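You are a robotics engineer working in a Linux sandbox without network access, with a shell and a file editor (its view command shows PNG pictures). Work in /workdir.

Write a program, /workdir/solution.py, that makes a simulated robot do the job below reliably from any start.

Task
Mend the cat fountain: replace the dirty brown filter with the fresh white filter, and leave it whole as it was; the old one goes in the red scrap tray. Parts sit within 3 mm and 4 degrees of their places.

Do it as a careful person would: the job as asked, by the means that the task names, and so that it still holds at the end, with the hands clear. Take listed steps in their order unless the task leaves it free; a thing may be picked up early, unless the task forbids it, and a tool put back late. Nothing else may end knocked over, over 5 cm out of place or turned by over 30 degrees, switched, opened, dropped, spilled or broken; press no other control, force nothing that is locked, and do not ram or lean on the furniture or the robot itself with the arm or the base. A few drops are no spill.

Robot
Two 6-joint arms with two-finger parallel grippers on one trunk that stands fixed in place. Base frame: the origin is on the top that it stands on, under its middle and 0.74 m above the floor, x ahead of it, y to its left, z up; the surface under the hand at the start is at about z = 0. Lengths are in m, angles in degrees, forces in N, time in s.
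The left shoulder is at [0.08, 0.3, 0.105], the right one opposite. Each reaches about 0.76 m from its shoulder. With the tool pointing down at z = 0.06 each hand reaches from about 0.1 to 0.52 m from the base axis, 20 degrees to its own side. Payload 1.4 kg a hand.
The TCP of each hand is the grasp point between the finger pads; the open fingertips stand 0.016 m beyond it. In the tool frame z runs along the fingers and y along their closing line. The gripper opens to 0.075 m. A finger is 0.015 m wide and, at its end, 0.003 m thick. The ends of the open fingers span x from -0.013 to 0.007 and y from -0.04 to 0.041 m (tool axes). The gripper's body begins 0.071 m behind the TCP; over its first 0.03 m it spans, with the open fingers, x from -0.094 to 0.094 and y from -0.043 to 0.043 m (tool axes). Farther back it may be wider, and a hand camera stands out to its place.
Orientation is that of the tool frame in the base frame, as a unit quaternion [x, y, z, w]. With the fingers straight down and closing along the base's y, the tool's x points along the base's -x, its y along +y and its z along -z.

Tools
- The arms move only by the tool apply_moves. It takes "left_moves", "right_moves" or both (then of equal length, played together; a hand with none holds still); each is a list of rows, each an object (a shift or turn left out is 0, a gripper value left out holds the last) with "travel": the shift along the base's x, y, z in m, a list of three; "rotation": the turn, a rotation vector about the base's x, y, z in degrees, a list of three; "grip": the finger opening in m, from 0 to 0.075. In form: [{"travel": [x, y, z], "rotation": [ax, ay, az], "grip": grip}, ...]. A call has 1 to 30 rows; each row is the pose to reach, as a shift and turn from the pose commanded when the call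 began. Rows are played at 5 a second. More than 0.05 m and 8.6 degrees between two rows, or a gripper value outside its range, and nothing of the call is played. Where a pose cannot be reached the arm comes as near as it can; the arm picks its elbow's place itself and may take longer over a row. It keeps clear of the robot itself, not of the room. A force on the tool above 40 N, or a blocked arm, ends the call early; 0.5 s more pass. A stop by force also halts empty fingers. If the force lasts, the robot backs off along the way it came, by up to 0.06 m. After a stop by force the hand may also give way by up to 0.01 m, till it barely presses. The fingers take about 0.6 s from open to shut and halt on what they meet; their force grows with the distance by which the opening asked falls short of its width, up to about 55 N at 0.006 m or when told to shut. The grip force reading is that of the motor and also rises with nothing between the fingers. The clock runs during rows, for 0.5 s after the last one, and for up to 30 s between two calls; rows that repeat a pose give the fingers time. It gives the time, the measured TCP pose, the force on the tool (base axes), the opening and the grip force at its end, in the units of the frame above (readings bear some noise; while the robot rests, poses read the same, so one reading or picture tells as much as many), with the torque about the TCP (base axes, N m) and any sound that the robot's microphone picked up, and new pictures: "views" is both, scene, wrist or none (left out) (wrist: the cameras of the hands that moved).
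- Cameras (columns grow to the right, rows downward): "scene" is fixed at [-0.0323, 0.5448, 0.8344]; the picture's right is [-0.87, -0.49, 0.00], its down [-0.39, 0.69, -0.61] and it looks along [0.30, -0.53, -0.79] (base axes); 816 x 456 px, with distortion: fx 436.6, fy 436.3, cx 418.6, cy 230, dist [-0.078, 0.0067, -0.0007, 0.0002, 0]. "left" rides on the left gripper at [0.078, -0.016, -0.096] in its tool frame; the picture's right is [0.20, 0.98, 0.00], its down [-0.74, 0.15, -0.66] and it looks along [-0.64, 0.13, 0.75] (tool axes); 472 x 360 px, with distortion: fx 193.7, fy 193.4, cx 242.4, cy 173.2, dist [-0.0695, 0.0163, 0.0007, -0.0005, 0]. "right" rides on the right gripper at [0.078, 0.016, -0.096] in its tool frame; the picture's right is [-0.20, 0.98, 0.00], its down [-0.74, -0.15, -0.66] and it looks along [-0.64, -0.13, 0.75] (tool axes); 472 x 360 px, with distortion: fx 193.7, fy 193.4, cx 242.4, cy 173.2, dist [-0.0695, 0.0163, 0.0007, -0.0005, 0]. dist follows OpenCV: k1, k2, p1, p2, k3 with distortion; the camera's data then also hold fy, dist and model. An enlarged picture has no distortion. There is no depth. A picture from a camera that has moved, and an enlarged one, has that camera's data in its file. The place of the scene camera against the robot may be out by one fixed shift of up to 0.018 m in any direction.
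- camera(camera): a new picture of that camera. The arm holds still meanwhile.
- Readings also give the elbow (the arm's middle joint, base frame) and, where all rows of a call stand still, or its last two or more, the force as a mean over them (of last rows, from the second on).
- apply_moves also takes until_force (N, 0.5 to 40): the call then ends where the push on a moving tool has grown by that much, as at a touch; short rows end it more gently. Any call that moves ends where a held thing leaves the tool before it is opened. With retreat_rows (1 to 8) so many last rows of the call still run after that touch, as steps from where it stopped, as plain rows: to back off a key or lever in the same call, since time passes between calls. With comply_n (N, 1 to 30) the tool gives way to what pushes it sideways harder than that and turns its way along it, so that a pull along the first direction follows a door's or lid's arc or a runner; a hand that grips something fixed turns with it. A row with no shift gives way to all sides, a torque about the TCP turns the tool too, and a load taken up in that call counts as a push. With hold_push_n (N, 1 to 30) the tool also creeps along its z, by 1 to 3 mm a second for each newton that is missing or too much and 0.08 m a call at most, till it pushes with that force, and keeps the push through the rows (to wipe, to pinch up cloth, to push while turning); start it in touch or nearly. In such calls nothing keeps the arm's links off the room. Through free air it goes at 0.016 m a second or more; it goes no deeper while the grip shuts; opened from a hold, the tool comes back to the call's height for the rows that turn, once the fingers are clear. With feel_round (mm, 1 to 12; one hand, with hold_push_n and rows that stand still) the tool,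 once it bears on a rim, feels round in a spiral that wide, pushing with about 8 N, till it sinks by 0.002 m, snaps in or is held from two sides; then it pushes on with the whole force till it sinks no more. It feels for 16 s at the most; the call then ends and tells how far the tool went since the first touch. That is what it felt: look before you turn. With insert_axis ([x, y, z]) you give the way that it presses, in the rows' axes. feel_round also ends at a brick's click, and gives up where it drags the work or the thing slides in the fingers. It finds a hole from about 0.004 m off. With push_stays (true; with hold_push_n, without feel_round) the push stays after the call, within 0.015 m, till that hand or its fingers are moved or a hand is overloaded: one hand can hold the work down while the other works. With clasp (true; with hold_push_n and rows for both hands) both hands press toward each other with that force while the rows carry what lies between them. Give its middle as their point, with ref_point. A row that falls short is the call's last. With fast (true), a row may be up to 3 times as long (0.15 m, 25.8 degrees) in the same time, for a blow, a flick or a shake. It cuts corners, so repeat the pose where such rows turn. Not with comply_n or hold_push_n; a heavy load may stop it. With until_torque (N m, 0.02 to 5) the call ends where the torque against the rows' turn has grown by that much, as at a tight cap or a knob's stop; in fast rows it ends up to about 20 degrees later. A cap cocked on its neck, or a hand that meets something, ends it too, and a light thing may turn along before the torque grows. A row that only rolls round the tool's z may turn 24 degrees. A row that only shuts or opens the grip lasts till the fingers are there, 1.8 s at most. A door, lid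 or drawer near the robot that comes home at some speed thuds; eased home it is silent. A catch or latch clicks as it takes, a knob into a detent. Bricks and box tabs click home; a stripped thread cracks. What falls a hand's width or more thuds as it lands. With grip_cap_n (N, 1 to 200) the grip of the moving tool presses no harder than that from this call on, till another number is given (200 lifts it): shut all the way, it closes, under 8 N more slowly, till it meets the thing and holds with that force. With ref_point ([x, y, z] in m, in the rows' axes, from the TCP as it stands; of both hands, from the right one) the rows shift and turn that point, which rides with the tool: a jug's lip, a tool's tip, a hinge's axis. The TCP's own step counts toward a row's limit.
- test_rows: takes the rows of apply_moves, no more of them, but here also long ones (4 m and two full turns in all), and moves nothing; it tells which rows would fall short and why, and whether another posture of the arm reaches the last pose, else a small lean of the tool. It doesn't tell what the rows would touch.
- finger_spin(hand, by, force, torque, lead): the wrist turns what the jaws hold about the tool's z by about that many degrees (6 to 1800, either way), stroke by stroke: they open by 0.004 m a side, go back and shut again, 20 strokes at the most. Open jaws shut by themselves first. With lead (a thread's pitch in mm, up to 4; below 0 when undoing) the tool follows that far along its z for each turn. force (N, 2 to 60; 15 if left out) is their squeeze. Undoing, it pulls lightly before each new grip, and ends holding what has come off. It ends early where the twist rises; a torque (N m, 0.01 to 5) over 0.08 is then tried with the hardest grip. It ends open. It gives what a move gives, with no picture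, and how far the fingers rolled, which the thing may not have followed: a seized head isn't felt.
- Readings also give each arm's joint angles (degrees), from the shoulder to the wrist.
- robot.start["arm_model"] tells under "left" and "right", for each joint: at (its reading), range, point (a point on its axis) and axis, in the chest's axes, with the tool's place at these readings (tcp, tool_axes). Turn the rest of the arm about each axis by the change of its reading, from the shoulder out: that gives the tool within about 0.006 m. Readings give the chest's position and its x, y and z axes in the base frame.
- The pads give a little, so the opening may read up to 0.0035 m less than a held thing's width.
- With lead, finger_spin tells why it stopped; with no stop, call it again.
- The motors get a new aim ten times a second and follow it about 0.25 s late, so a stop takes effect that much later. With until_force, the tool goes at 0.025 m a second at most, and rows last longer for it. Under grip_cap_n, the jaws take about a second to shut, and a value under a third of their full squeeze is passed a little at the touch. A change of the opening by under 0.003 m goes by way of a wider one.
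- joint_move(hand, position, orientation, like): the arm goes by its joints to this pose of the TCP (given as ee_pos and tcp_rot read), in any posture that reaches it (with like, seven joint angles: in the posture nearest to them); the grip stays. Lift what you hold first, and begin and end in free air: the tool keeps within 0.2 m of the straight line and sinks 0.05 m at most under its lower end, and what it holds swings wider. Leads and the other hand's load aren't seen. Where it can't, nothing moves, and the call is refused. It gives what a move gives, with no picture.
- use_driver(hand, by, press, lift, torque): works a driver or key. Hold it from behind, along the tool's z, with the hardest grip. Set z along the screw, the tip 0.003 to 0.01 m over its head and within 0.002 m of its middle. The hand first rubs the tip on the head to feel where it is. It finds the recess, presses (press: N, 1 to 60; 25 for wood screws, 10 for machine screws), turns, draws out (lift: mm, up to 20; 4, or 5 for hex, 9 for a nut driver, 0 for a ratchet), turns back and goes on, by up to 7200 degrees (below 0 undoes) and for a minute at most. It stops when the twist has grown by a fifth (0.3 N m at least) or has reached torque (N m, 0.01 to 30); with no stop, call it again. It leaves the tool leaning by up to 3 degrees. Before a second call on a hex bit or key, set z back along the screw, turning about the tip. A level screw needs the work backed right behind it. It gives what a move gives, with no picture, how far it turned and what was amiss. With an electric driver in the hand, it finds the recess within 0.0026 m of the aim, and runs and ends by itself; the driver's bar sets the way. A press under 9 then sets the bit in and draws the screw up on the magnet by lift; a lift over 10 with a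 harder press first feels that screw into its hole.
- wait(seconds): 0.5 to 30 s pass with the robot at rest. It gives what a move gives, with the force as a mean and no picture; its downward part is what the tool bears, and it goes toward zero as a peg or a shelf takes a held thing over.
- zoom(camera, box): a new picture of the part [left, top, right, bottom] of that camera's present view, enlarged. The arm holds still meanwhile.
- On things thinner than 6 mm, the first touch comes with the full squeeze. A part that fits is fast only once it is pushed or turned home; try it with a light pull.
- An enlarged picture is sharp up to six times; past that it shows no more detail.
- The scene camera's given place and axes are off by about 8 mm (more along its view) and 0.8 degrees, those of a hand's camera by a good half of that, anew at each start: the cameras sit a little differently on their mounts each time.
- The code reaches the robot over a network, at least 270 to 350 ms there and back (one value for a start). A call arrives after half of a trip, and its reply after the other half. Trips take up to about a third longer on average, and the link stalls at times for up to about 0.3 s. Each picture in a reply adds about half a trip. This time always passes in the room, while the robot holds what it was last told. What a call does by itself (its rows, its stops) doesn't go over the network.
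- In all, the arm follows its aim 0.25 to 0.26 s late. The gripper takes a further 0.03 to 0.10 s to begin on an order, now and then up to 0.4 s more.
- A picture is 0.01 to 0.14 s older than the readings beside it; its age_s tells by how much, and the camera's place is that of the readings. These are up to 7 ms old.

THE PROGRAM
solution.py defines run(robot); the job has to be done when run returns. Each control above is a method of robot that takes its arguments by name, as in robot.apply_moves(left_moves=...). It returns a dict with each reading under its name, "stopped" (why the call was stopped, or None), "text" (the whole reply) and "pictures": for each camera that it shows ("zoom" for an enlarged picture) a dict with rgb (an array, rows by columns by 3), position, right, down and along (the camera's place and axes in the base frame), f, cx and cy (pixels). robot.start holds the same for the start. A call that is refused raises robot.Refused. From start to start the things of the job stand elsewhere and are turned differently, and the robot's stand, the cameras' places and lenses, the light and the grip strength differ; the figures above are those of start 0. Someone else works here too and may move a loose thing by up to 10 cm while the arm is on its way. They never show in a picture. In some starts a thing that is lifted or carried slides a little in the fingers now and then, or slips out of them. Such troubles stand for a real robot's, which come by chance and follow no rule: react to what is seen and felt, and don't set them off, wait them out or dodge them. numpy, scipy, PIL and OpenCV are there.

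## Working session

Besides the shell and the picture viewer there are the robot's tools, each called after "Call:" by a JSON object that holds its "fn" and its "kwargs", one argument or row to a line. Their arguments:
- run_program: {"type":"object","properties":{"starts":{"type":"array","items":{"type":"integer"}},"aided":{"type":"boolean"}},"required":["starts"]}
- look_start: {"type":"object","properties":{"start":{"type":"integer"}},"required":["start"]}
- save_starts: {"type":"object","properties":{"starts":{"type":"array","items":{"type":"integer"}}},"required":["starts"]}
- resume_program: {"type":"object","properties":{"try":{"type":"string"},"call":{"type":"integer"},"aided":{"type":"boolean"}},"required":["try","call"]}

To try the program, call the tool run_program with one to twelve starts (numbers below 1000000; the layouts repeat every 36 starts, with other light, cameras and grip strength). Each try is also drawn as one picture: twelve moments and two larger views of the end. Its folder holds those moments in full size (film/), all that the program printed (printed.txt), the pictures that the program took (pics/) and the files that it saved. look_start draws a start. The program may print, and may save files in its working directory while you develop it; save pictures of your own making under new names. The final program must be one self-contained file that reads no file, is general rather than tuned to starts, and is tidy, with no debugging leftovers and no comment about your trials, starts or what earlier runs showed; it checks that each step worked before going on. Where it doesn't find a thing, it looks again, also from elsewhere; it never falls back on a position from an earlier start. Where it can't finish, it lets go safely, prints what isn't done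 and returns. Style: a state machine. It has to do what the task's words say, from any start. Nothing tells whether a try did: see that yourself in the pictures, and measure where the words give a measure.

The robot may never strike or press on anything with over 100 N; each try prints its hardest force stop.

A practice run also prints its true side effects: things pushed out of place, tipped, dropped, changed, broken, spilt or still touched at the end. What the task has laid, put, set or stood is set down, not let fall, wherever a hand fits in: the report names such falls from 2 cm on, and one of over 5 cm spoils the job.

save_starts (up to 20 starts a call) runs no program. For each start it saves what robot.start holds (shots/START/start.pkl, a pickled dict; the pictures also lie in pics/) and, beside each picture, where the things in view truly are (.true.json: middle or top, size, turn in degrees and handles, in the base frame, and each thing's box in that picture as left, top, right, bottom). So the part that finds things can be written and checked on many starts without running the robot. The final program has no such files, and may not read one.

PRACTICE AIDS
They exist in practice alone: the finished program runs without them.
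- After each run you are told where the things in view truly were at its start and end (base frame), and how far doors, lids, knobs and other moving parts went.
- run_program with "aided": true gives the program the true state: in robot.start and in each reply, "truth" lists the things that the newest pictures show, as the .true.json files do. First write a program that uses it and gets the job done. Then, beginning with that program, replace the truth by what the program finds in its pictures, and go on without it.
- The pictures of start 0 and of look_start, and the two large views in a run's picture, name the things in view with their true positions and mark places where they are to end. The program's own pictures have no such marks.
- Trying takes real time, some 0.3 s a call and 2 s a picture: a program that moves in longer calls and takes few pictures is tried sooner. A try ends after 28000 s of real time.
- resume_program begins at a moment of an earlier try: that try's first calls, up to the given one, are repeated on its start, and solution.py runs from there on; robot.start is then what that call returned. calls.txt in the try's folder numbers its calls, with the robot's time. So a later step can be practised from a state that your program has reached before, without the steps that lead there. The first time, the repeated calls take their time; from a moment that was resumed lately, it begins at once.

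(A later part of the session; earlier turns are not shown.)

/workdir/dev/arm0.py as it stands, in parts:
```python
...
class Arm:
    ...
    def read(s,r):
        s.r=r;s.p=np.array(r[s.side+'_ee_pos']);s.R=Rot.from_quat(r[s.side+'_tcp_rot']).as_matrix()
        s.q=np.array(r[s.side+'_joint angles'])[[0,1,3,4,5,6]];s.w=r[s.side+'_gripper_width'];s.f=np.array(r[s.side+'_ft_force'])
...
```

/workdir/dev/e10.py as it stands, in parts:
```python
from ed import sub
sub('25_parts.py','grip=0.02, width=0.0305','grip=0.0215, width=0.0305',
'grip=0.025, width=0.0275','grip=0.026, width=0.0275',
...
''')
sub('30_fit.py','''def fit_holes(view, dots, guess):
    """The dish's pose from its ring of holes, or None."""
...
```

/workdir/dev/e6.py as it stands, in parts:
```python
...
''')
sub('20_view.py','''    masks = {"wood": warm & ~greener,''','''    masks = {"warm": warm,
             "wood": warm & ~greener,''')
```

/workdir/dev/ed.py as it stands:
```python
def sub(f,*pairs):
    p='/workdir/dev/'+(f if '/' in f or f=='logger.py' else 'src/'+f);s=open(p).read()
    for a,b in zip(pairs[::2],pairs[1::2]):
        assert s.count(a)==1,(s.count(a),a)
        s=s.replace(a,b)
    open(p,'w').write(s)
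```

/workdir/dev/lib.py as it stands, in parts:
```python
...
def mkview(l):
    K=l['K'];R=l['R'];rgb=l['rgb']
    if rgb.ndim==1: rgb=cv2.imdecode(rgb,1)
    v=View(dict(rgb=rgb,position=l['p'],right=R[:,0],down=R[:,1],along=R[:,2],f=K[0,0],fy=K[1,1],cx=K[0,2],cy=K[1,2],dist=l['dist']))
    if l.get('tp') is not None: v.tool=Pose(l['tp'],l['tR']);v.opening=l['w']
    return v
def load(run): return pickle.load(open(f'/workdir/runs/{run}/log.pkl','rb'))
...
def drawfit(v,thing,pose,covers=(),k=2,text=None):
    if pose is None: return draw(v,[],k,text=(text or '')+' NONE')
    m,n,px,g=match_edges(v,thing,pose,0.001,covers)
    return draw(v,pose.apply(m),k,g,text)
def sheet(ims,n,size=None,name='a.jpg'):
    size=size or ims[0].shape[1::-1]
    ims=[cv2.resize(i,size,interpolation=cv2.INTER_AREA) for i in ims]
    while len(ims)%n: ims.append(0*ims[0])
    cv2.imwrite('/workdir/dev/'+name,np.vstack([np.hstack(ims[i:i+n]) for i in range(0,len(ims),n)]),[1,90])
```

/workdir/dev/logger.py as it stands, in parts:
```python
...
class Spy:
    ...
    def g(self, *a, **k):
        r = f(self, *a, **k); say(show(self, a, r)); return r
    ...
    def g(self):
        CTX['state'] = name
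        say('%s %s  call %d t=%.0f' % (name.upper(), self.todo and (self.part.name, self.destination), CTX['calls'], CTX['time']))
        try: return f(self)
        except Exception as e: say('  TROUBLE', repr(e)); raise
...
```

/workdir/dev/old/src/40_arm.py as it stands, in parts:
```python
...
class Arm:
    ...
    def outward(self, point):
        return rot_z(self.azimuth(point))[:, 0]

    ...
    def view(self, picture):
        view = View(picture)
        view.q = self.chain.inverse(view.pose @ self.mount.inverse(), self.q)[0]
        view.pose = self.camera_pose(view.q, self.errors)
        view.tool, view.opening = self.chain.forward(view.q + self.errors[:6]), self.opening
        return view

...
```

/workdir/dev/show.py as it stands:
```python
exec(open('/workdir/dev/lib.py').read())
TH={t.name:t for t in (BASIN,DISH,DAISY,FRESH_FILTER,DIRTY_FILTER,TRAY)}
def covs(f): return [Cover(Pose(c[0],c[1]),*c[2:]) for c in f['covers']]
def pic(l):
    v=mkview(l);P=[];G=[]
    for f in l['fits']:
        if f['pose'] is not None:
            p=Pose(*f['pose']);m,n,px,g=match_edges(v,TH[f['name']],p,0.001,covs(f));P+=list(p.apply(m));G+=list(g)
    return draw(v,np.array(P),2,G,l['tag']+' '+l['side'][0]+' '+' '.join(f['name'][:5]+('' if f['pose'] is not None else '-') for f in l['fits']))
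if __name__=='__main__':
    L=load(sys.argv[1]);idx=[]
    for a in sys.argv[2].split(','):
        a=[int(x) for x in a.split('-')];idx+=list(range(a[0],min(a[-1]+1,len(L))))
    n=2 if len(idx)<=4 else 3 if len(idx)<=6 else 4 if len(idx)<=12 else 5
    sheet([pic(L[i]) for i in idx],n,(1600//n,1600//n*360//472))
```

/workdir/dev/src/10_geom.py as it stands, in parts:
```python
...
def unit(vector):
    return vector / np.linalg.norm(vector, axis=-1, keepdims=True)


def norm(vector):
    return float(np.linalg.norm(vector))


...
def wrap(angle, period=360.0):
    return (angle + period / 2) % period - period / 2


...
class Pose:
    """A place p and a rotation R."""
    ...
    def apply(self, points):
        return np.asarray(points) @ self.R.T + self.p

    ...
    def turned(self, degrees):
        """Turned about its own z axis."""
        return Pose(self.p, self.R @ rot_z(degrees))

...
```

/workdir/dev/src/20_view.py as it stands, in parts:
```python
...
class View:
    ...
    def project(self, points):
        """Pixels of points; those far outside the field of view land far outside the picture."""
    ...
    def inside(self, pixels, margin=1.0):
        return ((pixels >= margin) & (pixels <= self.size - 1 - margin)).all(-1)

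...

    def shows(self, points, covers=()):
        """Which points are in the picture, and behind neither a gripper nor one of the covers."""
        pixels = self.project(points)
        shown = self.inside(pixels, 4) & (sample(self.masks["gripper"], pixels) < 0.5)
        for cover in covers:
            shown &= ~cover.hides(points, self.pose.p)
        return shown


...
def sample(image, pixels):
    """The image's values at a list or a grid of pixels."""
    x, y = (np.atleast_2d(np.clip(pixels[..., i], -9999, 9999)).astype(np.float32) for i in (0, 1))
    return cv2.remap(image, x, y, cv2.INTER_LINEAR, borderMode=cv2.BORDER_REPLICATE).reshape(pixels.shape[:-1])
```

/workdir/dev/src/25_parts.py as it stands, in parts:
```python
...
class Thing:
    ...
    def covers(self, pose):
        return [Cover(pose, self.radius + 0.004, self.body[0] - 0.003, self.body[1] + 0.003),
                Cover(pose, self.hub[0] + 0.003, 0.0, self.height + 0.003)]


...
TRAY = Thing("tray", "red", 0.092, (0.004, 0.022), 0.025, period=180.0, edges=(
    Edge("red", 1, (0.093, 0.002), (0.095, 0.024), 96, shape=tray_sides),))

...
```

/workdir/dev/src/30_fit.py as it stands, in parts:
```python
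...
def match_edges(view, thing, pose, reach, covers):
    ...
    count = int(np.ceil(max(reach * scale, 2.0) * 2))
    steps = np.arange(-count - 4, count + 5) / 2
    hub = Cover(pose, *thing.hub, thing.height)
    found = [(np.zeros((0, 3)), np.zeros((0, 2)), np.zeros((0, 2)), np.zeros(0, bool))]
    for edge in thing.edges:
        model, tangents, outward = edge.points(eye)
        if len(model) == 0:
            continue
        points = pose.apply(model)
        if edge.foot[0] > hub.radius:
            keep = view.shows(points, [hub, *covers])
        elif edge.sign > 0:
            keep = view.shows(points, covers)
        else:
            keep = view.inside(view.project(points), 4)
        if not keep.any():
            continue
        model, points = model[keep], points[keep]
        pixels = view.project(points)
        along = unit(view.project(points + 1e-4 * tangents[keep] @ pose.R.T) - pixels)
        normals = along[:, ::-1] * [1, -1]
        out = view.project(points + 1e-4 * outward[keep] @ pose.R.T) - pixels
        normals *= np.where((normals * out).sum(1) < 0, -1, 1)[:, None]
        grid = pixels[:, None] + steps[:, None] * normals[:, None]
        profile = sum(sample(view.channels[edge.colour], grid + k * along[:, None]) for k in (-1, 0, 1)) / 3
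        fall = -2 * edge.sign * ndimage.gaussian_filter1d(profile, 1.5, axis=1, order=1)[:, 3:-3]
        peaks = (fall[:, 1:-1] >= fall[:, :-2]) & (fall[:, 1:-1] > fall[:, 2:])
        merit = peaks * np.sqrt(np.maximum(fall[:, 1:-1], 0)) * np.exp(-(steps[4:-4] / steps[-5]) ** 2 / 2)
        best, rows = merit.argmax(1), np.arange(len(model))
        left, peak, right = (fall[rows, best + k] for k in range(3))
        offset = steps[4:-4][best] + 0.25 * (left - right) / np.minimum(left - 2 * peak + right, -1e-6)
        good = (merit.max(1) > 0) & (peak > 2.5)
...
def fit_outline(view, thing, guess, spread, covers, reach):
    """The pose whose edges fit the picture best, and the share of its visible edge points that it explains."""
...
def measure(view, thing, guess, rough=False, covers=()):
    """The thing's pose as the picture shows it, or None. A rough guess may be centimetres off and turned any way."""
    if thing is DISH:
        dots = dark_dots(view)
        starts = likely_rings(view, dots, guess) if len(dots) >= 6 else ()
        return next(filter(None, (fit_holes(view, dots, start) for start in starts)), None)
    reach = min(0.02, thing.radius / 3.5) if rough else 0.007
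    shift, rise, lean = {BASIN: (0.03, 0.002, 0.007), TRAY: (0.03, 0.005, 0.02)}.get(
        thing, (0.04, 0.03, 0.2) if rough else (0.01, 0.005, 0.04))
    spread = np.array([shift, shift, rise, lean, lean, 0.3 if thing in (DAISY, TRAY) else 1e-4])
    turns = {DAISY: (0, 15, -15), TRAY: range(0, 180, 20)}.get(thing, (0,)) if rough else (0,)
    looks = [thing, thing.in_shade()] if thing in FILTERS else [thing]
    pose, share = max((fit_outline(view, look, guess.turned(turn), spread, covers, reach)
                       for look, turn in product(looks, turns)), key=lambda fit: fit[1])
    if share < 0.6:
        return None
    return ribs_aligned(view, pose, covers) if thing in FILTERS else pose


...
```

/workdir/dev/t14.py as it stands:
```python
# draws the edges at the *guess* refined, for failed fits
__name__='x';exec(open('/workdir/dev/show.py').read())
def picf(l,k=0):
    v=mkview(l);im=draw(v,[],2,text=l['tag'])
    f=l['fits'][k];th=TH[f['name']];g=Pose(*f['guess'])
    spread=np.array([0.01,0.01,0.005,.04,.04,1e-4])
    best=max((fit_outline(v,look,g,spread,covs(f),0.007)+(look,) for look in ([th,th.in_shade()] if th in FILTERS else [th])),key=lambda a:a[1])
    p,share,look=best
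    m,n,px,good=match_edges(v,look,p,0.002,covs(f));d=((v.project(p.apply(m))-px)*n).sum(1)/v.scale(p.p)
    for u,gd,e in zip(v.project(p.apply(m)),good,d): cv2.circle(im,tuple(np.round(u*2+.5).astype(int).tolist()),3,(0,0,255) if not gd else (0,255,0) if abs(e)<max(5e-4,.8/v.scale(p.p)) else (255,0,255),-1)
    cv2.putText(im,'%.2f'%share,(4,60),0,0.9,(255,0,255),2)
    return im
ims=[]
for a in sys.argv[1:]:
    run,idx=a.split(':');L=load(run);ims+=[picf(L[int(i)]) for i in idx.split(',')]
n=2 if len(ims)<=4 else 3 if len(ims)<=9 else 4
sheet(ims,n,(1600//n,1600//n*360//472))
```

View /workdir/dev/a.jpg

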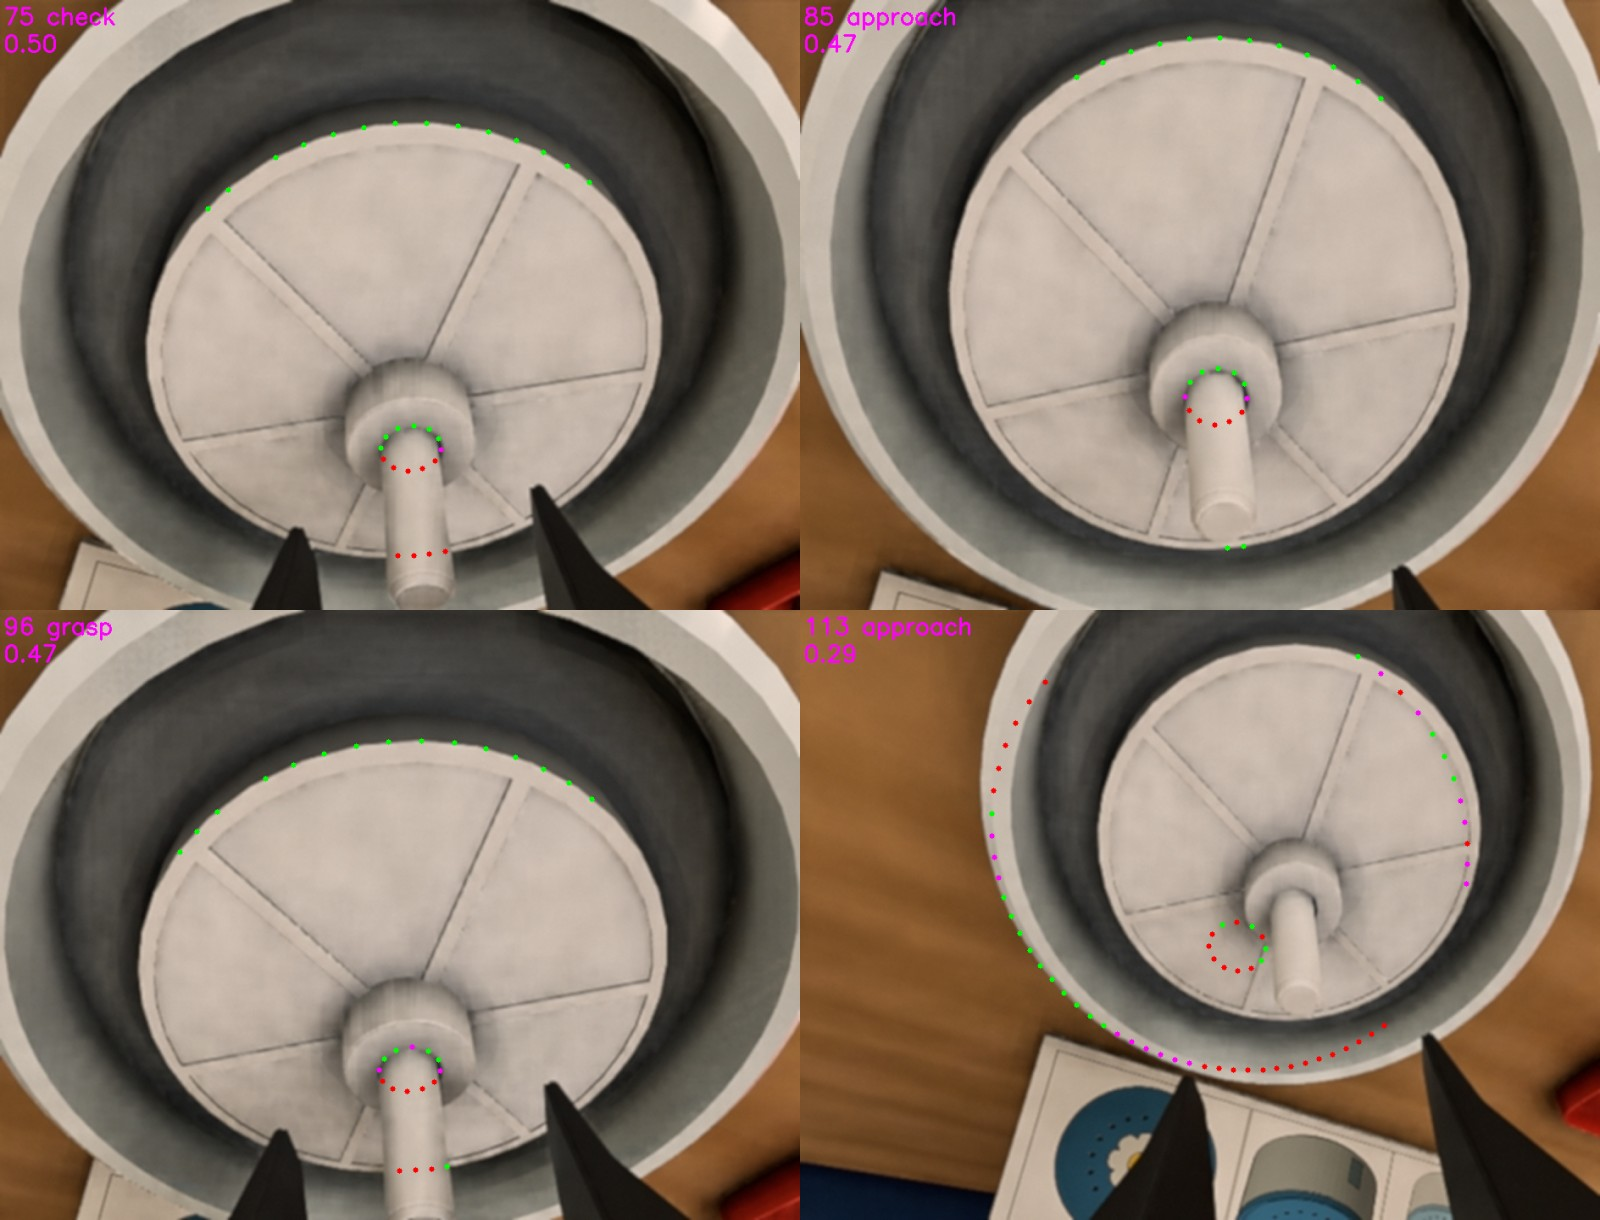

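```bash
cd /workdir/dev && for s in 31 32 41 71 44; do echo == $s; grep "tray[~:]" ../runs/013_start$s/log.txt | cut -c1-150 | head -12; done
```

```text
== 31
   #23 l tray~: [524.9 450.1  -0.1] tilt 0.3 yaw 20.5 d=[ 8.9 10.1 -0.1]  [true [518, 462] z 0 tilt 0 yaw -158.0]
   #57 l tray: None guess [524.9 450.1  -0.1]  [true [518, 462] z 0 tilt 0 yaw -158.0]
   #57 l tray~: None guess [524.9 450.1  -0.1]  [true [518, 462] z 0 tilt 0 yaw -158.0]
   #59 r tray: [524.5 454.6  -4. ] tilt 0.2 yaw 20.6 d=[-0.4  4.6 -3.9]  [true [518, 462] z 0 tilt 0 yaw -158.0]
   #62 l tray: None guess [524.5 454.6  -4. ]  [true [518, 462] z 0 tilt 0 yaw -158.0]
   #62 l tray~: None guess [524.5 454.6  -4. ]  [true [518, 462] z 0 tilt 0 yaw -158.0]
   #64 r tray: [524.7 455.4  -3.6] tilt 0.1 yaw 20.4 d=[0.2 0.7 0.4]  [true [518, 462] z 0 tilt 0 yaw -158.0]
   #67 l tray: None guess [524.7 455.4  -3.6]  [true [518, 462] z 0 tilt 0 yaw -158.0]
   #67 l tray~: None guess [524.7 455.4  -3.6]  [true [518, 462] z 0 tilt 0 yaw -158.0]
   #69 r tray: [525.3 455.6  -3.2] tilt 0.1 yaw 20.4 d=[0.6 0.2 0.4]  [true [518, 462] z 0 tilt 0 yaw -158.0]
   #72 l tray: None guess [525.3 455.6  -3.2]  [true [518, 462] z 0 tilt 0 yaw -158.0]
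   #72 l tray~: [521.  459.9  -4.2] tilt 0.1 yaw 110.2 d=[-4.4  4.4 -1. ]  [true [518, 462] z 0 tilt 0 yaw -158.0]
== 32
   #25 l tray~: [256.  441.1   0.4] tilt 0.7 yaw 78.6 d=[-8.  -6.9  0.4]  [true [237, 442] z 0 tilt 0 yaw -100.0]
   #55 l tray: None guess [256.  441.1   0.4]  [true [237, 442] z 0 tilt 0 yaw -100.0]
   #55 l tray~: None guess [256.  441.1   0.4]  [true [237, 442] z 0 tilt 0 yaw -100.0]
   #57 r tray: [252.3 443.3   0.7] tilt 0.0 yaw 78.4 d=[-3.7  2.2  0.3]  [true [237, 442] z 0 tilt 0 yaw -100.0]
   #60 l tray: None guess [252.3 443.3   0.7]  [true [237, 442] z 0 tilt 0 yaw -100.0]
   #60 l tray~: None guess [252.3 443.3   0.7]  [true [237, 442] z 0 tilt 0 yaw -100.0]
   #62 r tray: [253.  443.2   0.7] tilt 0.2 yaw 78.4 d=[ 0.7 -0.1 -0.1]  [true [237, 442] z 0 tilt 0 yaw -100.0]
   #65 l tray: None guess [253.  443.2   0.7]  [true [237, 442] z 0 tilt 0 yaw -100.0]
   #65 l tray~: None guess [253.  443.2   0.7]  [true [237, 442] z 0 tilt 0 yaw -100.0]
   #67 r tray: [252.6 443.5   0.3] tilt 0.2 yaw 78.3 d=[-0.5  0.3 -0.4]  [true [237, 442] z 0 tilt 0 yaw -100.0]
   #70 l tray: None guess [252.6 443.5   0.3]  [true [237, 442] z 0 tilt 0 yaw -100.0]
   #70 l tray~: None guess [252.6 443.5   0.3]  [true [237, 442] z 0 tilt 0 yaw -100.0]
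== 41
   #22 l tray~: [302.  152.6  -5.6] tilt 0.7 yaw 84.0 d=[-10.   -7.4  -5.6]  [true [296, 152] z 0 tilt 0 yaw -95.0]
   #51 l tray: None guess [302.  152.6  -5.6]  [true [296, 152] z 0 tilt 0 yaw -95.0]
   #51 l tray~: None guess [302.  152.6  -5.6]  [true [296, 152] z 0 tilt 0 yaw -95.0]
   #53 r tray: [300.3 150.8   3.2] tilt 1.6 yaw 83.9 d=[-1.7 -1.8  8.8]  [true [296, 152] z 0 tilt 0 yaw -95.0]
   #56 l tray: None guess [300.3 150.8   3.2]  [true [296, 152] z 0 tilt 0 yaw -95.0]
   #56 l tray~: None guess [300.3 150.8   3.2]  [true [296, 152] z 0 tilt 0 yaw -95.0]
   #58 r tray: [300.1 150.6   3.6] tilt 1.8 yaw 83.9 d=[-0.2 -0.2  0.3]  [true [296, 152] z 0 tilt 0 yaw -95.0]
   #61 l tray: None guess [300.1 150.6   3.6]  [true [296, 152] z 0 tilt 0 yaw -95.0]
   #61 l tray~: None guess [300.1 150.6   3.6]  [true [296, 152] z 0 tilt 0 yaw -95.0]
   #63 r tray: [299.8 150.8   3.7] tilt 1.7 yaw 84.0 d=[-0.3  0.3  0.1]  [true [296, 152] z 0 tilt 0 yaw -95.0]
   #66 l tray: None guess [299.8 150.8   3.7]  [true [296, 152] z 0 tilt 0 yaw -95.0]
   #66 l tray~: None guess [299.8 150.8   3.7]  [true [296, 152] z 0 tilt 0 yaw -95.0]
== 71
   #25 l tray~: [222.8 262.7  -4.2] tilt 0.2 yaw 85.2 d=[-17.2  -5.3  -4.2]  [true [243, 252] z 0 tilt 0 yaw -97.0]
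   #55 l tray: None guess [222.8 262.7  -4.2]  [true [243, 252] z 0 tilt 0 yaw -97.0]
   #55 l tray~: None guess [222.8 262.7  -4.2]  [true [243, 252] z 0 tilt 0 yaw -97.0]
   #57 r tray: [222.8 261.7   5.6] tilt 0.7 yaw 85.4 d=[ 0.  -1.1  9.9]  [true [243, 252] z 0 tilt 0 yaw -97.0]
   #60 l tray: None guess [222.8 261.7   5.6]  [true [243, 252] z 0 tilt 0 yaw -97.0]
   #60 l tray~: None guess [222.8 261.7   5.6]  [true [243, 252] z 0 tilt 0 yaw -97.0]
   #62 r tray: [222.7 261.7   5.6] tilt 0.7 yaw 85.4 d=[-0.1  0.  -0. ]  [true [243, 252] z 0 tilt 0 yaw -97.0]
   #65 l tray: None guess [222.7 261.7   5.6]  [true [243, 252] z 0 tilt 0 yaw -97.0]
   #65 l tray~: None guess [222.7 261.7   5.6]  [true [243, 252] z 0 tilt 0 yaw -97.0]
   #67 r tray: [223.  261.8   5.8] tilt 0.8 yaw 85.4 d=[0.3 0.1 0.2]  [true [243, 252] z 0 tilt 0 yaw -97.0]
   #70 l tray: None guess [223.  261.8   5.8]  [true [243, 252] z 0 tilt 0 yaw -97.0]
   #70 l tray~: None guess [223.  261.8   5.8]  [true [243, 252] z 0 tilt 0 yaw -97.0]
== 44
   #30 l tray~: [188.3  71.3  -1.2] tilt 0.8 yaw 75.9 d=[ 0.3 -0.7 -1.2]  [true [180, 71] z 0 tilt 0 yaw -105.0]
   #61 r tray: [186.9  73.5   4.6] tilt 0.6 yaw 76.2 d=[-1.4  2.2  5.9]  [true [180, 71] z 0 tilt 0 yaw -105.0]
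   #65 r tray: [187.8  73.8   6.7] tilt 1.5 yaw 76.2 d=[0.9 0.4 2.1]  [true [180, 71] z 0 tilt 0 yaw -105.0]
   #67 r tray: [188.6  74.7   6.7] tilt 1.4 yaw 76.2 d=[ 0.8  0.8 -0.1]  [true [180, 71] z 0 tilt 0 yaw -105.0]
   #70 l tray: [187.3  72.9   0.2] tilt 0.4 yaw 75.7 d=[-1.4 -1.8 -6.4]  [true [180, 71] z 0 tilt 0 yaw -105.0]
   #119 l tray: [187.6  72.7   0.1] tilt 0.4 yaw 75.7 d=[ 0.4 -0.1 -0.1]  [true [180, 71] z 0 tilt 0 yaw -105.0]
```

```bash
cd /workdir/dev && python3 t14.py 013_start31:57,58 013_start32:55,56 013_start41:51 013_start71:55 013_start44:61,65 013_start31:72 2>&1 | tail -3; grep -A25 "#72 l tray~" ../runs/013_start31/log.txt | cut -c1-170
```

```text
    f=l['fits'][k];th=TH[f['name']];g=Pose(*f['guess'])
      ~~~~~~~~~^^^
IndexError: list index out of range
   #72 l tray~: [521.  459.9  -4.2] tilt 0.1 yaw 110.2 d=[-4.4  4.4 -1. ]  [true [518, 462] z 0 tilt 0 yaw -158.0]
   #73 l dirty filter: [521.7 460.1 133.6] tilt 0.9 yaw 33.9 d=[-0.2 -0.7 -0.3]  [true [519, 472] z 129 tilt 2 yaw -84.0]
SET_DOWN ('dirty filter', 'into the tray')  call 209 t=346
   #74 l dirty filter: [520.1 459.5  47.2] tilt 0.8 yaw 34.0 d=[1.  0.2 1.5]  [true [518, 473] z 42 tilt 1 yaw -84.0]
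   lower r=0.48: False off [-2.3 -2.7 -3.7] lags [-2.2, 0.6, -3.7]
   lower r=0.48: True off [-0.7  0.5 40.9] lags [-0.1, 4.5, 9.4, 14.3, 19.5]
   #75 l dirty filter: [520.4 460.5   6.2] tilt 0.7 yaw 34.3 d=[-0.7 -0.5 -0. ]  [true [519, 472] z 4 tilt 0 yaw -84.0]
   #76 l tray: [553.1 463.9  -6.3] tilt 0.5 yaw 110.3 d=[32.1  4.  -2.1]  [true [519, 462] z 0 tilt 0 yaw -158.0]
   lower r=0.51: True off [ 4.6  1.9 40.8] lags [2.6, 3.8, 9.8, 14.4, 18.9, 24.0]
   #77 l dirty filter: [557.5 466.3   6.2] tilt 0.5 yaw 34.1 d=[-0.5 -0.5  0.1]  [true [556, 479] z 4 tilt 0 yaw -84.0]
   #78 l tray: [559.  467.8  -6.2] tilt 0.6 yaw 109.8 d=[6.  3.9 0.1]  [true [527, 466] z 0 tilt 0 yaw -158.0]
   lower r=0.52: True off [ 8.1  4.  40.9] lags [3.1, 2.6, 7.9, 12.8, 18.2, 23.6]
   #79 l dirty filter: [567.8 471.9   5.9] tilt 0.5 yaw 35.0 d=[-0.8 -0.4 -0.5]  [true [566, 484] z 4 tilt 0 yaw -84.0]
RELEASE ('dirty filter', 'into the tray')  call 248 t=403
   grip 0.0505 -> 0.0502
CHECK ('dirty filter', 'into the tray')  call 251 t=409
   #80 l dirty filter: [568.1 472.1   7. ] tilt 0.7 yaw 34.1 d=[ 0.4 -0.1  0.4]  [true [566, 484] z 4 tilt 0 yaw -84.0]
   #81 l tray: [573.2 472.9 -15.8] tilt 0.8 yaw 109.5 d=[14.2  5.1 -9.6]  [true [537, 472] z 0 tilt 0 yaw -158.0]
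   #82 l dirty filter: [570.7 471.    8.2] tilt 0.7 yaw 34.0 d=[ 2.6 -1.1  1.2]  [true [566, 484] z 4 tilt 0 yaw -84.0]
  TROUBLE Trouble("the dirty filter doesn't lie as it should")
FIND ('dirty filter', 'into the tray')  call 255 t=413
   grip 0.0505 -> 0.0502
  TROUBLE Trouble("the left arm doesn't reach so far")
FIND ('dirty filter', 'into the tray')  call 256 t=416
   grip 0.0505 -> 0.0502
  TROUBLE Trouble("the left arm doesn't reach so far")
```

```bash
cd /workdir/dev && python3 t14.py 013_start31:57,76 013_start32:55 013_start41:51 013_start71:55 013_start44:61,65 013_start31:72,81 2>&1 | tail -3
```

```text
(no output)
```

View /workdir/dev/a.jpg

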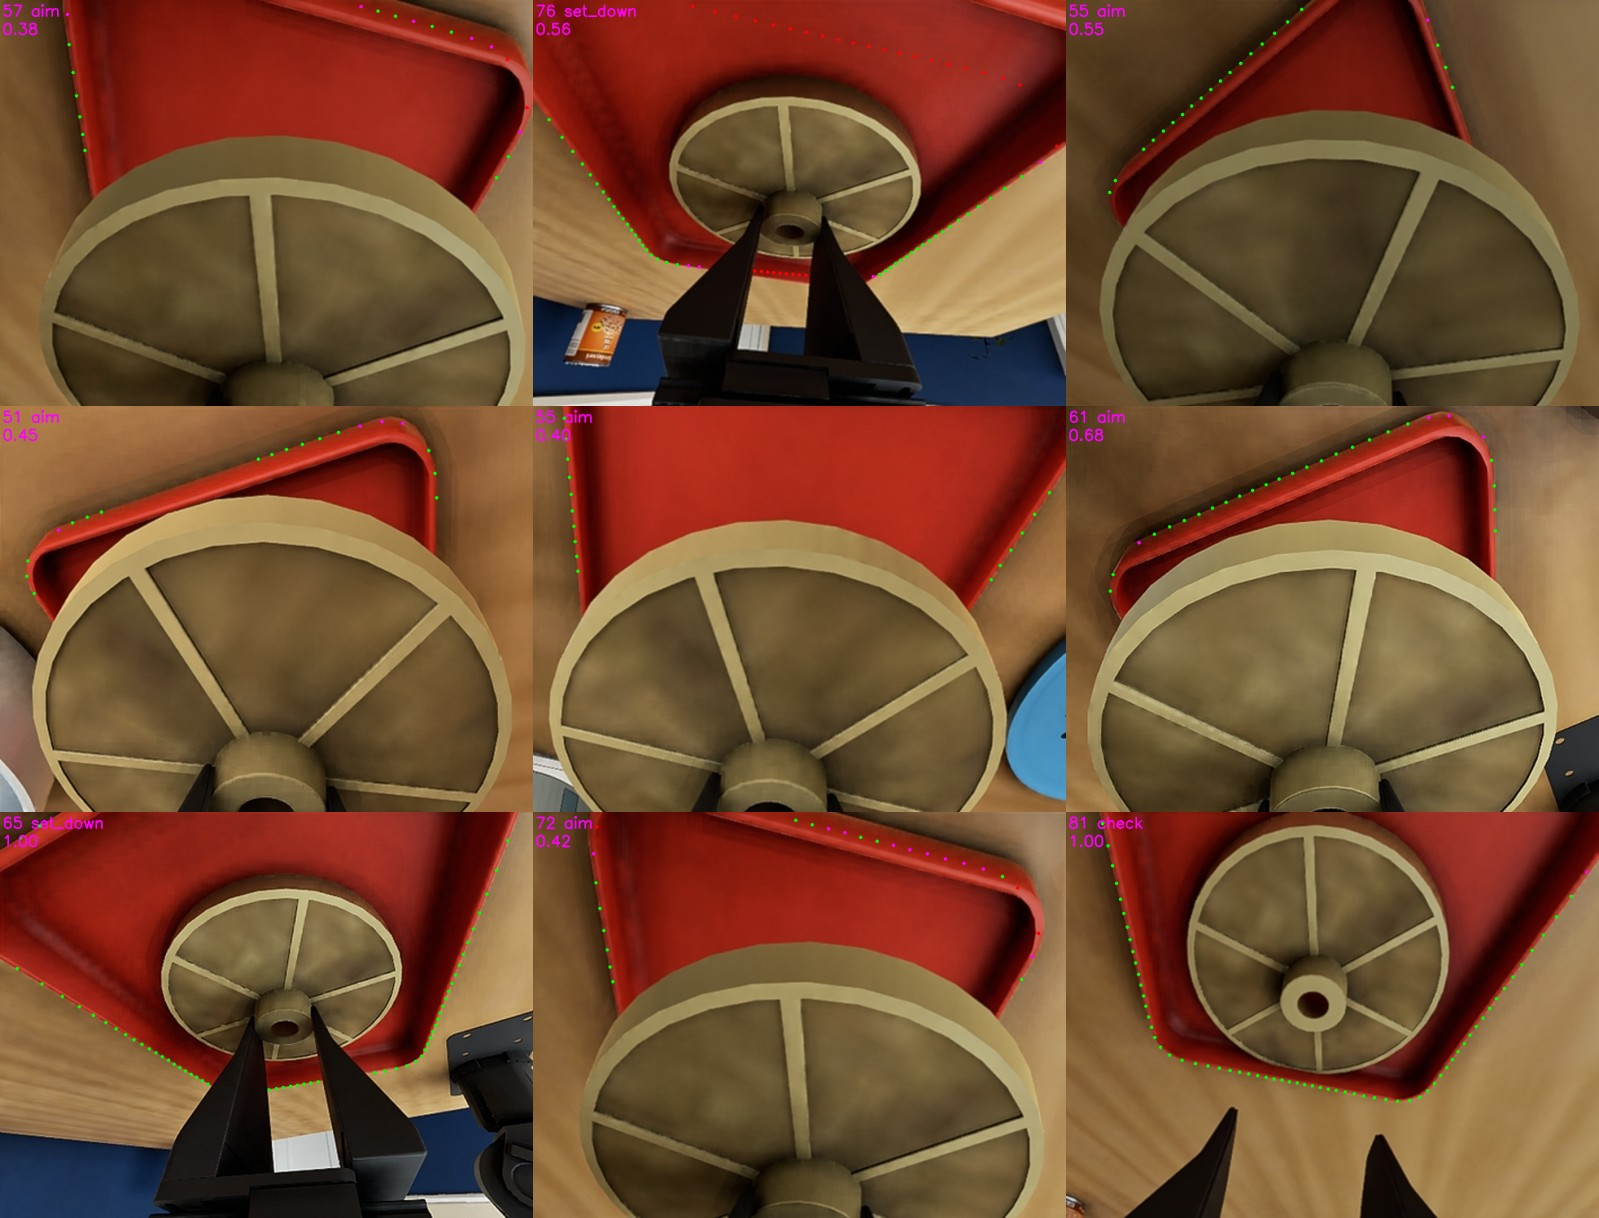

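```bash
cd /workdir/dev && grep -v "^   #\|cal \|lower" ../runs/013_start12/log.txt | cut -c1-330 | tail -62 | head -44; cat t6.py | head -30
```

```text
SET_DOWN ('dirty filter', 'into the tray')  call 199 t=359
RELEASE ('dirty filter', 'into the tray')  call 221 t=388
   grip 0.0505 -> 0.0511
CHECK ('dirty filter', 'into the tray')  call 224 t=394
PLAN ('fresh filter', 'onto the pipe')  call 228 t=397
   plan right ('lean 15', '[184.7  96.1  56. ] tilt 0.0 yaw 1.6', 'r 0.19 0.42')
APPROACH ('fresh filter', 'onto the pipe')  call 230 t=402
   plan right ('lean 15', '[184.7  96.1  56. ] tilt 0.0 yaw 1.6', 'r 0.18 0.42')
GRASP ('fresh filter', 'onto the pipe')  call 233 t=407
   grip 0.0000 -> 0.0298
LIFT ('fresh filter', 'onto the pipe')  call 252 t=435
CARRY ('fresh filter', 'onto the pipe')  call 254 t=440
AIM ('fresh filter', 'onto the pipe')  call 256 t=444
   watch left [-16.1   5.4  26. ] gap 0.037
   !! apply_moves None | left hand out of reach, approached as far as the arm can: row 7 (row 7: the arm would meet the other arm; short by 0.004 m and 1.0 degrees) | None
  TROUBLE Trouble('the left arm was stopped (it fell short)')
LIFT ('fresh filter', 'onto the pipe')  call 257 t=448
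CARRY ('fresh filter', 'onto the pipe')  call 259 t=450
AIM ('fresh filter', 'onto the pipe')  call 261 t=453
   watch left [-16.1   5.4  26. ] gap 0.037
   !! apply_moves None | left hand out of reach, approached as far as the arm can: row 8 (row 8: the arm would meet the other arm; short by 0.01 m and 3.0 degrees) | None
  TROUBLE Trouble('the left arm was stopped (it fell short)')
LIFT ('fresh filter', 'onto the pipe')  call 262 t=458
CARRY ('fresh filter', 'onto the pipe')  call 264 t=459
AIM ('fresh filter', 'onto the pipe')  call 266 t=462
   watch left [-16.1   5.4  26. ] gap 0.036
   !! apply_moves None | left hand out of reach, approached as far as the arm can: row 8 (row 8: the arm would meet the other arm; short by 0.014 m and 4.0 degrees) | None
  TROUBLE Trouble('the left arm was stopped (it fell short)')
LIFT ('fresh filter', 'onto the pipe')  call 267 t=467
CARRY ('fresh filter', 'onto the pipe')  call 269 t=468
AIM ('fresh filter', 'onto the pipe')  call 271 t=472
   watch left [-16.1   5.4  26. ] gap 0.036
   !! apply_moves None | left hand out of reach, approached as far as the arm can: row 8 (row 8: the arm would meet the other arm; short by 0.015 m and 4.0 degrees) | None
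  TROUBLE Trouble('the left arm was stopped (it fell short)')
LIFT ('fresh filter', 'onto the pipe')  call 272 t=476
CARRY ('fresh filter', 'onto the pipe')  call 274 t=477
AIM ('fresh filter', 'onto the pipe')  call 276 t=481
   watch left [-16.1   5.4  26. ] gap 0.036
   !! apply_moves None | left hand out of reach, approached as far as the arm can: row 8 (row 8: the arm would meet the other arm; short by 0.016 m and 4.0 degrees) | None
  TROUBLE Trouble('the left arm was stopped (it fell short)')
LIFT ('fresh filter', 'onto the pipe')  call 277 t=486
CARRY ('fresh filter', 'onto the pipe')  call 279 t=487
AIM ('fresh filter', 'onto the pipe')  call 281 t=490
   watch left [-16.1   5.4  26. ] gap 0.036
exec(open('/workdir/dev/lib.py').read())
class R:
    def __init__(s,st): s.start=st
Arm.permits=lambda s,p: True
def truth(n):
    T={}
    for f in glob.glob(f'/workdir/shots/{n}/pics/*.true.json'):
        j=json.load(open(f)); 
        for t in (j if isinstance(j,list) else j.get('things',j.get('truth',[]))): T[t['name']]=t
    return T
if __name__=='__main__':
  for n in range(36):
    if not os.path.exists(f'/workdir/shots/{n}/start.pkl'): continue
    st=pickle.load(open(f'/workdir/shots/{n}/start.pkl','rb'));T=truth(n)
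    arms=[Arm(R(st),s) for s in SIDES]
    g=lambda k: np.array(T[k]['centre']) if k in T else None
    F=g('blue fountain dish');W=g('fresh white filter');Y=g('red scrap tray')
    out=[]
    for nm,p in (('F',F),('W',W),('T',Y)): out.append('%s %s r %.2f %.2f'%(nm,np.round(p[:2]*100).astype(int),*[a.radius(p) for a in arms]) if p is not None else nm+' ?')
    F0=at_height(F,0)
    res=[]
    for a in arms:
        r=''
        r+='d' if plan_grip(a,DISH,Pose(at_height(F,DISH.seat)),Pose(at_height(F,DISH.seat)),F0,False) else '-'
        r+='o' if Y is not None and plan_grip(a,DIRTY_FILTER,Pose(at_height(F,.056)),Pose(at_height(Y,.004)),F0,True) else '-'
        r+='n' if W is not None and plan_grip(a,FRESH_FILTER,Pose(at_height(W,0)),Pose(at_height(F,.056)),F0,False) else '-'
        r+='w' if watch_pose(a,F0) else '-'
        res.append(r)
    print(n,' | '.join(out),res,flush=True)
```

```bash
cd /workdir/dev && cp -r src src_013 && cat > p.py <<'EOF'
from ed import sub
sub('20_view.py',
'''    def shows(self, points, covers=()):
        """Which points are in the picture, and behind neither a gripper nor one of the covers."""
        pixels = self.project(points)
        shown = self.inside(pixels, 4) & (sample(self.masks["gripper"], pixels) < 0.5)
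''','''    def shows(self, points, covers=(), beside=0.0):
        """Which points are in the picture and behind no cover, with no gripper at their pixels (or so far beside)."""
        pixels = self.project(points)
        shown = self.inside(pixels, 4) & (sample(self.masks["gripper"], pixels + beside) < 0.5)
''')
sub('30_fit.py',
'''        points = pose.apply(model)
        if edge.foot[0] > hub.radius:
            keep = view.shows(points, [hub, *covers])
        elif edge.sign > 0:
            keep = view.shows(points, covers)
        else:
            keep = view.inside(view.project(points), 4)
        if not keep.any():
            continue
        model, points = model[keep], points[keep]
        pixels = view.project(points)
        along = unit(view.project(points + 1e-4 * tangents[keep] @ pose.R.T) - pixels)
        normals = along[:, ::-1] * [1, -1]
        out = view.project(points + 1e-4 * outward[keep] @ pose.R.T) - pixels
        normals *= np.where((normals * out).sum(1) < 0, -1, 1)[:, None]
''','''        pixels = view.project(pose.apply(model))
        along = unit(view.project(pose.apply(model + 1e-4 * tangents)) - pixels + 1e-9)
        normals = along[:, ::-1] * [1, -1]
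        out = view.project(pose.apply(model + 1e-4 * outward)) - pixels
        normals *= np.where((normals * out).sum(1) < 0, -1, 1)[:, None]
        on_hub = edge.foot[0] < hub.radius
        if on_hub and edge.sign < 0:
            keep = view.inside(pixels, 4)
        else:
            keep = view.shows(pose.apply(model), covers if on_hub else [hub, *covers], -5 * edge.sign * normals)
        if not keep.any():
            continue
        model, pixels, along, normals = model[keep], pixels[keep], along[keep], normals[keep]
''',
'''TRAY: (0.03, 0.005, 0.02)}''','''TRAY: (0.03, 0.007, 0.025)}''',
'''    pose, share = max((fit_outline(view, look, guess.turned(turn), spread, covers, reach)
                       for look, turn in product(looks, turns)), key=lambda fit: fit[1])
''','''    fits = [fit_outline(view, look, guess.turned(turn), spread, covers, reach) for look, turn in product(looks, turns)]
    pose, share = max(fits, key=lambda fit: fit[1] - abs(wrap(fit[0].yaw - guess.yaw, thing.period)) / 500)
''')
sub('25_parts.py','(0.095, 0.024), 96, shape=tray_sides)','(0.095, 0.024), 192, shape=tray_sides)')
EOF
python3 p.py && cat > t15.py <<'EOF'
# re-measures every logged outline fit and compares with the logged result
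__name__='x';exec(open('/workdir/dev/show.py').read())
from multiprocessing import Pool
def one(run):
    out=[]
    for i,l in enumerate(load(run)):
        fs=[f for f in l['fits'] if f['name']!='dish']
        if not fs: continue
        v=mkview(l)
        for f in fs:
            p=measure(v,TH[f['name']],Pose(*f['guess']),f['rough'],covs(f));o=f['pose'] and Pose(*f['pose'])
            out.append((run,i,l['tag'].split()[1],f['name'],f['rough'],o,p))
    return out
runs=[os.path.basename(r) for a in sys.argv[1:] for r in sorted(glob.glob('/workdir/runs/'+a+'*'))]
with Pool(4) as P: R=sum(P.map(one,runs),[])
C=Counter();D={}
for run,i,tag,name,rough,o,p in R:
    C[name,bool(o),bool(p)]+=1
    if o and p:
        d=(p.p-o.p)*1e3;D.setdefault(name,[]).append(norm(d))
        if norm(d[:2])>(4 if name=='tray' else 1): print('moved',run,i,tag,name,rough,d,'%.1f %.1f'%(o.tilt,p.tilt),'yaw %.0f %.0f'%(o.yaw,p.yaw))
    elif o: print('LOST',run,i,tag,name,rough)
print(sorted(C.items()))
for k,v in D.items(): print(k,np.round(np.percentile(v,[50,90,99]),2).tolist())
print([(run[4:],i,name[:5]) for run,i,tag,name,rough,o,p in R if not p and tag not in('survey',)][:60])
EOF
nproc; time python3 t15.py 013
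```

```text
2Traceback (most recent call last):
  File "/workdir/dev/t15.py", line 15, in <module>
    with Pool(4) as P: R=sum(P.map(one,runs),[])
                             ~~~~~^^^^^^^^^^
    return self._map_async(func, iterable, mapstar, chunksize).get()
           ~~~~~~~~~~~~~~~~~~~~~~~~~~~~~~~~~~~~~~~~~~~~~~~~~~~~~~~^^
    raise self._value
    put(task)
    ~~~^^^^^^
    self._send_bytes(_ForkingPickler.dumps(obj))
                     ~~~~~~~~~~~~~~~~~~~~~^^^^^
    cls(buf, protocol).dump(obj)
    ~~~~~~~~~~~~~~~~~~~~~~~^^^^^
_pickle.PicklingError: Can't pickle <function one at 0x7eff12a272e0>: import of module 'x' failed

real	0m0.800s
user	0m0.864s
sys	0m0.127s
```

```bash
cd /workdir/dev && sed -i 's/^with Pool(4) as P: R=sum(P.map(one,runs),\[\])/R=sum(map(one,runs),[])/' t15.py && time python3 t15.py 013 | cut -c1-1500
```

```text
moved 013_start12 22 survey tray True [-26.8  -5.7  27.1] 1.7 1.2 yaw 71 -19
moved 013_start31 72 aim tray True [-1.  -8.8  4.8] 0.1 0.9 yaw 110 20
moved 013_start31 76 set_down tray False [-29.8  -9.7  -0.1] 0.5 0.7 yaw 110 110
moved 013_start32 25 survey tray True [-29.3 -11.6  23.7] 0.7 1.0 yaw 79 -11
moved 013_start41 22 survey tray True [-34.9  15.8  26. ] 0.7 0.4 yaw 84 -6
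moved 013_start49 21 survey tray True [-9.8 10.5  4.4] 0.5 2.3 yaw 77 168
moved 013_start56 22 survey tray True [-38.9  -1.7  27.4] 1.0 0.6 yaw 90 0
moved 013_start56 79 find fresh filter False [-0.8 -0.6  1.3] 0.7 0.1 yaw 69 70
moved 013_start56 97 grasp fresh filter True [-0.5 -2.1  2.1] 2.6 0.1 yaw 72 71
moved 013_start56 99 find fresh filter False [-0.9 -1.   1.4] 0.8 0.1 yaw 70 70
moved 013_start56 102 find fresh filter False [-1.  -0.9  1.6] 0.8 0.2 yaw 70 70
moved 013_start56 109 find fresh filter True [-1.1 -0.7  1.6] 0.7 0.1 yaw 70 70
moved 013_start56 113 approach fresh filter True [ 16.6  -6.3 -19. ] 0.1 13.1 yaw 78 76
moved 013_start64 22 survey tray True [-34.6  -1.6  27.2] 1.2 1.2 yaw 92 2
moved 013_start65 22 survey tray True [ -9.  -12.5   4. ] 1.0 0.8 yaw 111 21
moved 013_start69 59 aim tray True [-10.9  -2.9  -0.8] 0.7 0.7 yaw 104 104
moved 013_start71 25 survey tray True [-27.    3.9  26.6] 0.2 0.7 yaw 85 -5
[(('basin', True, True), 129), (('daisy', True, True), 195), (('dirty filter', True, True), 202), (('fresh filter', False, False), 23), (('fresh filter', False, True), 27), (('fresh filter', True, True), 159), (('tray', False, False), 15), (('tray', False, True), 67), (('tray', True, True), 90)]
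fresh filter [0.0, 0.48, 2.47]
tray [0.14, 11.65, 46.44]
daisy [0.03, 0.08, 0.13]
dirty filter [0.0, 0.09, 0.29]
basin [0.01, 0.07, 0.15]
[('start41', 56, 'tray'), ('start41', 56, 'tray'), ('start41', 61, 'tray'), ('start41', 61, 'tray'), ('start41', 66, 'tray'), ('start41', 66, 'tray'), ('start41', 71, 'tray'), ('start41', 71, 'tray'), ('start41', 76, 'tray'), ('start41', 76, 'tray'), ('start41', 81, 'tray'), ('start41', 81, 'tray'), ('start41', 86, 'tray'), ('start41', 86, 'tray'), ('start56', 78, 'fresh'), ('start56', 83, 'fresh'), ('start56', 88, 'fresh'), ('start56', 93, 'fresh'), ('start56', 106, 'fresh'), ('start56', 116, 'fresh'), ('start69', 56, 'tray')]
real	3m9.773s
user	3m5.174s
sys	0m1.052s
```

```bash
cd /workdir/dev && cat > t16.py <<'EOF'
__name__='x';exec(open('/workdir/dev/show.py').read())
ims=[]
for a in sys.argv[1:]:
    run,i=a.split(':');l=load(run)[int(i)];v=mkview(l);f=[f for f in l['fits'] if f['name']=='tray'][-1];g=Pose(*f['guess'])
    spread=np.array([.03,.03,.007,.025,.025,.3]);S={}
    for t in range(0,180,20):
        p,s=fit_outline(v,TRAY,g.turned(t),spread,covs(f),0.02);k=round(p.yaw%180/10)%18
        if s>S.get(k,(0,))[0]: S[k]=(s,p)
    best=sorted(S.values(),key=lambda a:-a[0])[:2]
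    print(a,[('%.2f'%s,(p.p*1e3).round().tolist(),round(p.yaw)) for s,p in best])
    ims.append(drawfit(v,TRAY,best[0][1],covs(f),text=a))
sheet(ims,3,(533,406))
EOF
python3 t16.py 013_start12:22 013_start32:25 013_start41:22 013_start49:21 013_start65:22 013_start71:25 013_start31:72 013_start41:56 013_start69:56
```

```text
013_start12:22 [('1.00', [225.0, 402.0, -2.0], 71), ('0.93', [198.0, 397.0, 26.0], -19)]
013_start32:25 [('1.00', [256.0, 441.0, 0.0], 79), ('0.98', [227.0, 429.0, 24.0], -11)]
013_start41:22 [('1.00', [267.0, 168.0, 20.0], -6), ('0.99', [302.0, 153.0, -6.0], 84)]
013_start49:21 [('0.98', [283.0, 261.0, -3.0], 77), ('0.90', [273.0, 272.0, 1.0], -12)]
013_start65:22 [('0.99', [273.0, 340.0, -1.0], 111), ('0.89', [264.0, 327.0, 3.0], 21)]
013_start71:25 [('1.00', [196.0, 267.0, 22.0], -5), ('1.00', [223.0, 263.0, -4.0], 85)]
013_start31:72 [('0.95', [520.0, 451.0, 1.0], 20), ('0.66', [520.0, 460.0, -3.0], 110)]
013_start41:56 []Traceback (most recent call last):
  File "/workdir/dev/t16.py", line 11, in <module>
    ims.append(drawfit(v,TRAY,best[0][1],covs(f),text=a))
                              ~~~~^^^
IndexError: list index out of range
```

```bash
cd /workdir/dev && python3 t16.py 013_start12:22 013_start32:25 013_start41:22 013_start49:21 013_start65:22 013_start71:25 >/dev/null; cp a.jpg b.jpg; python3 show.py 013_start41 51,52,53,56
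```

```text
(no output)
```

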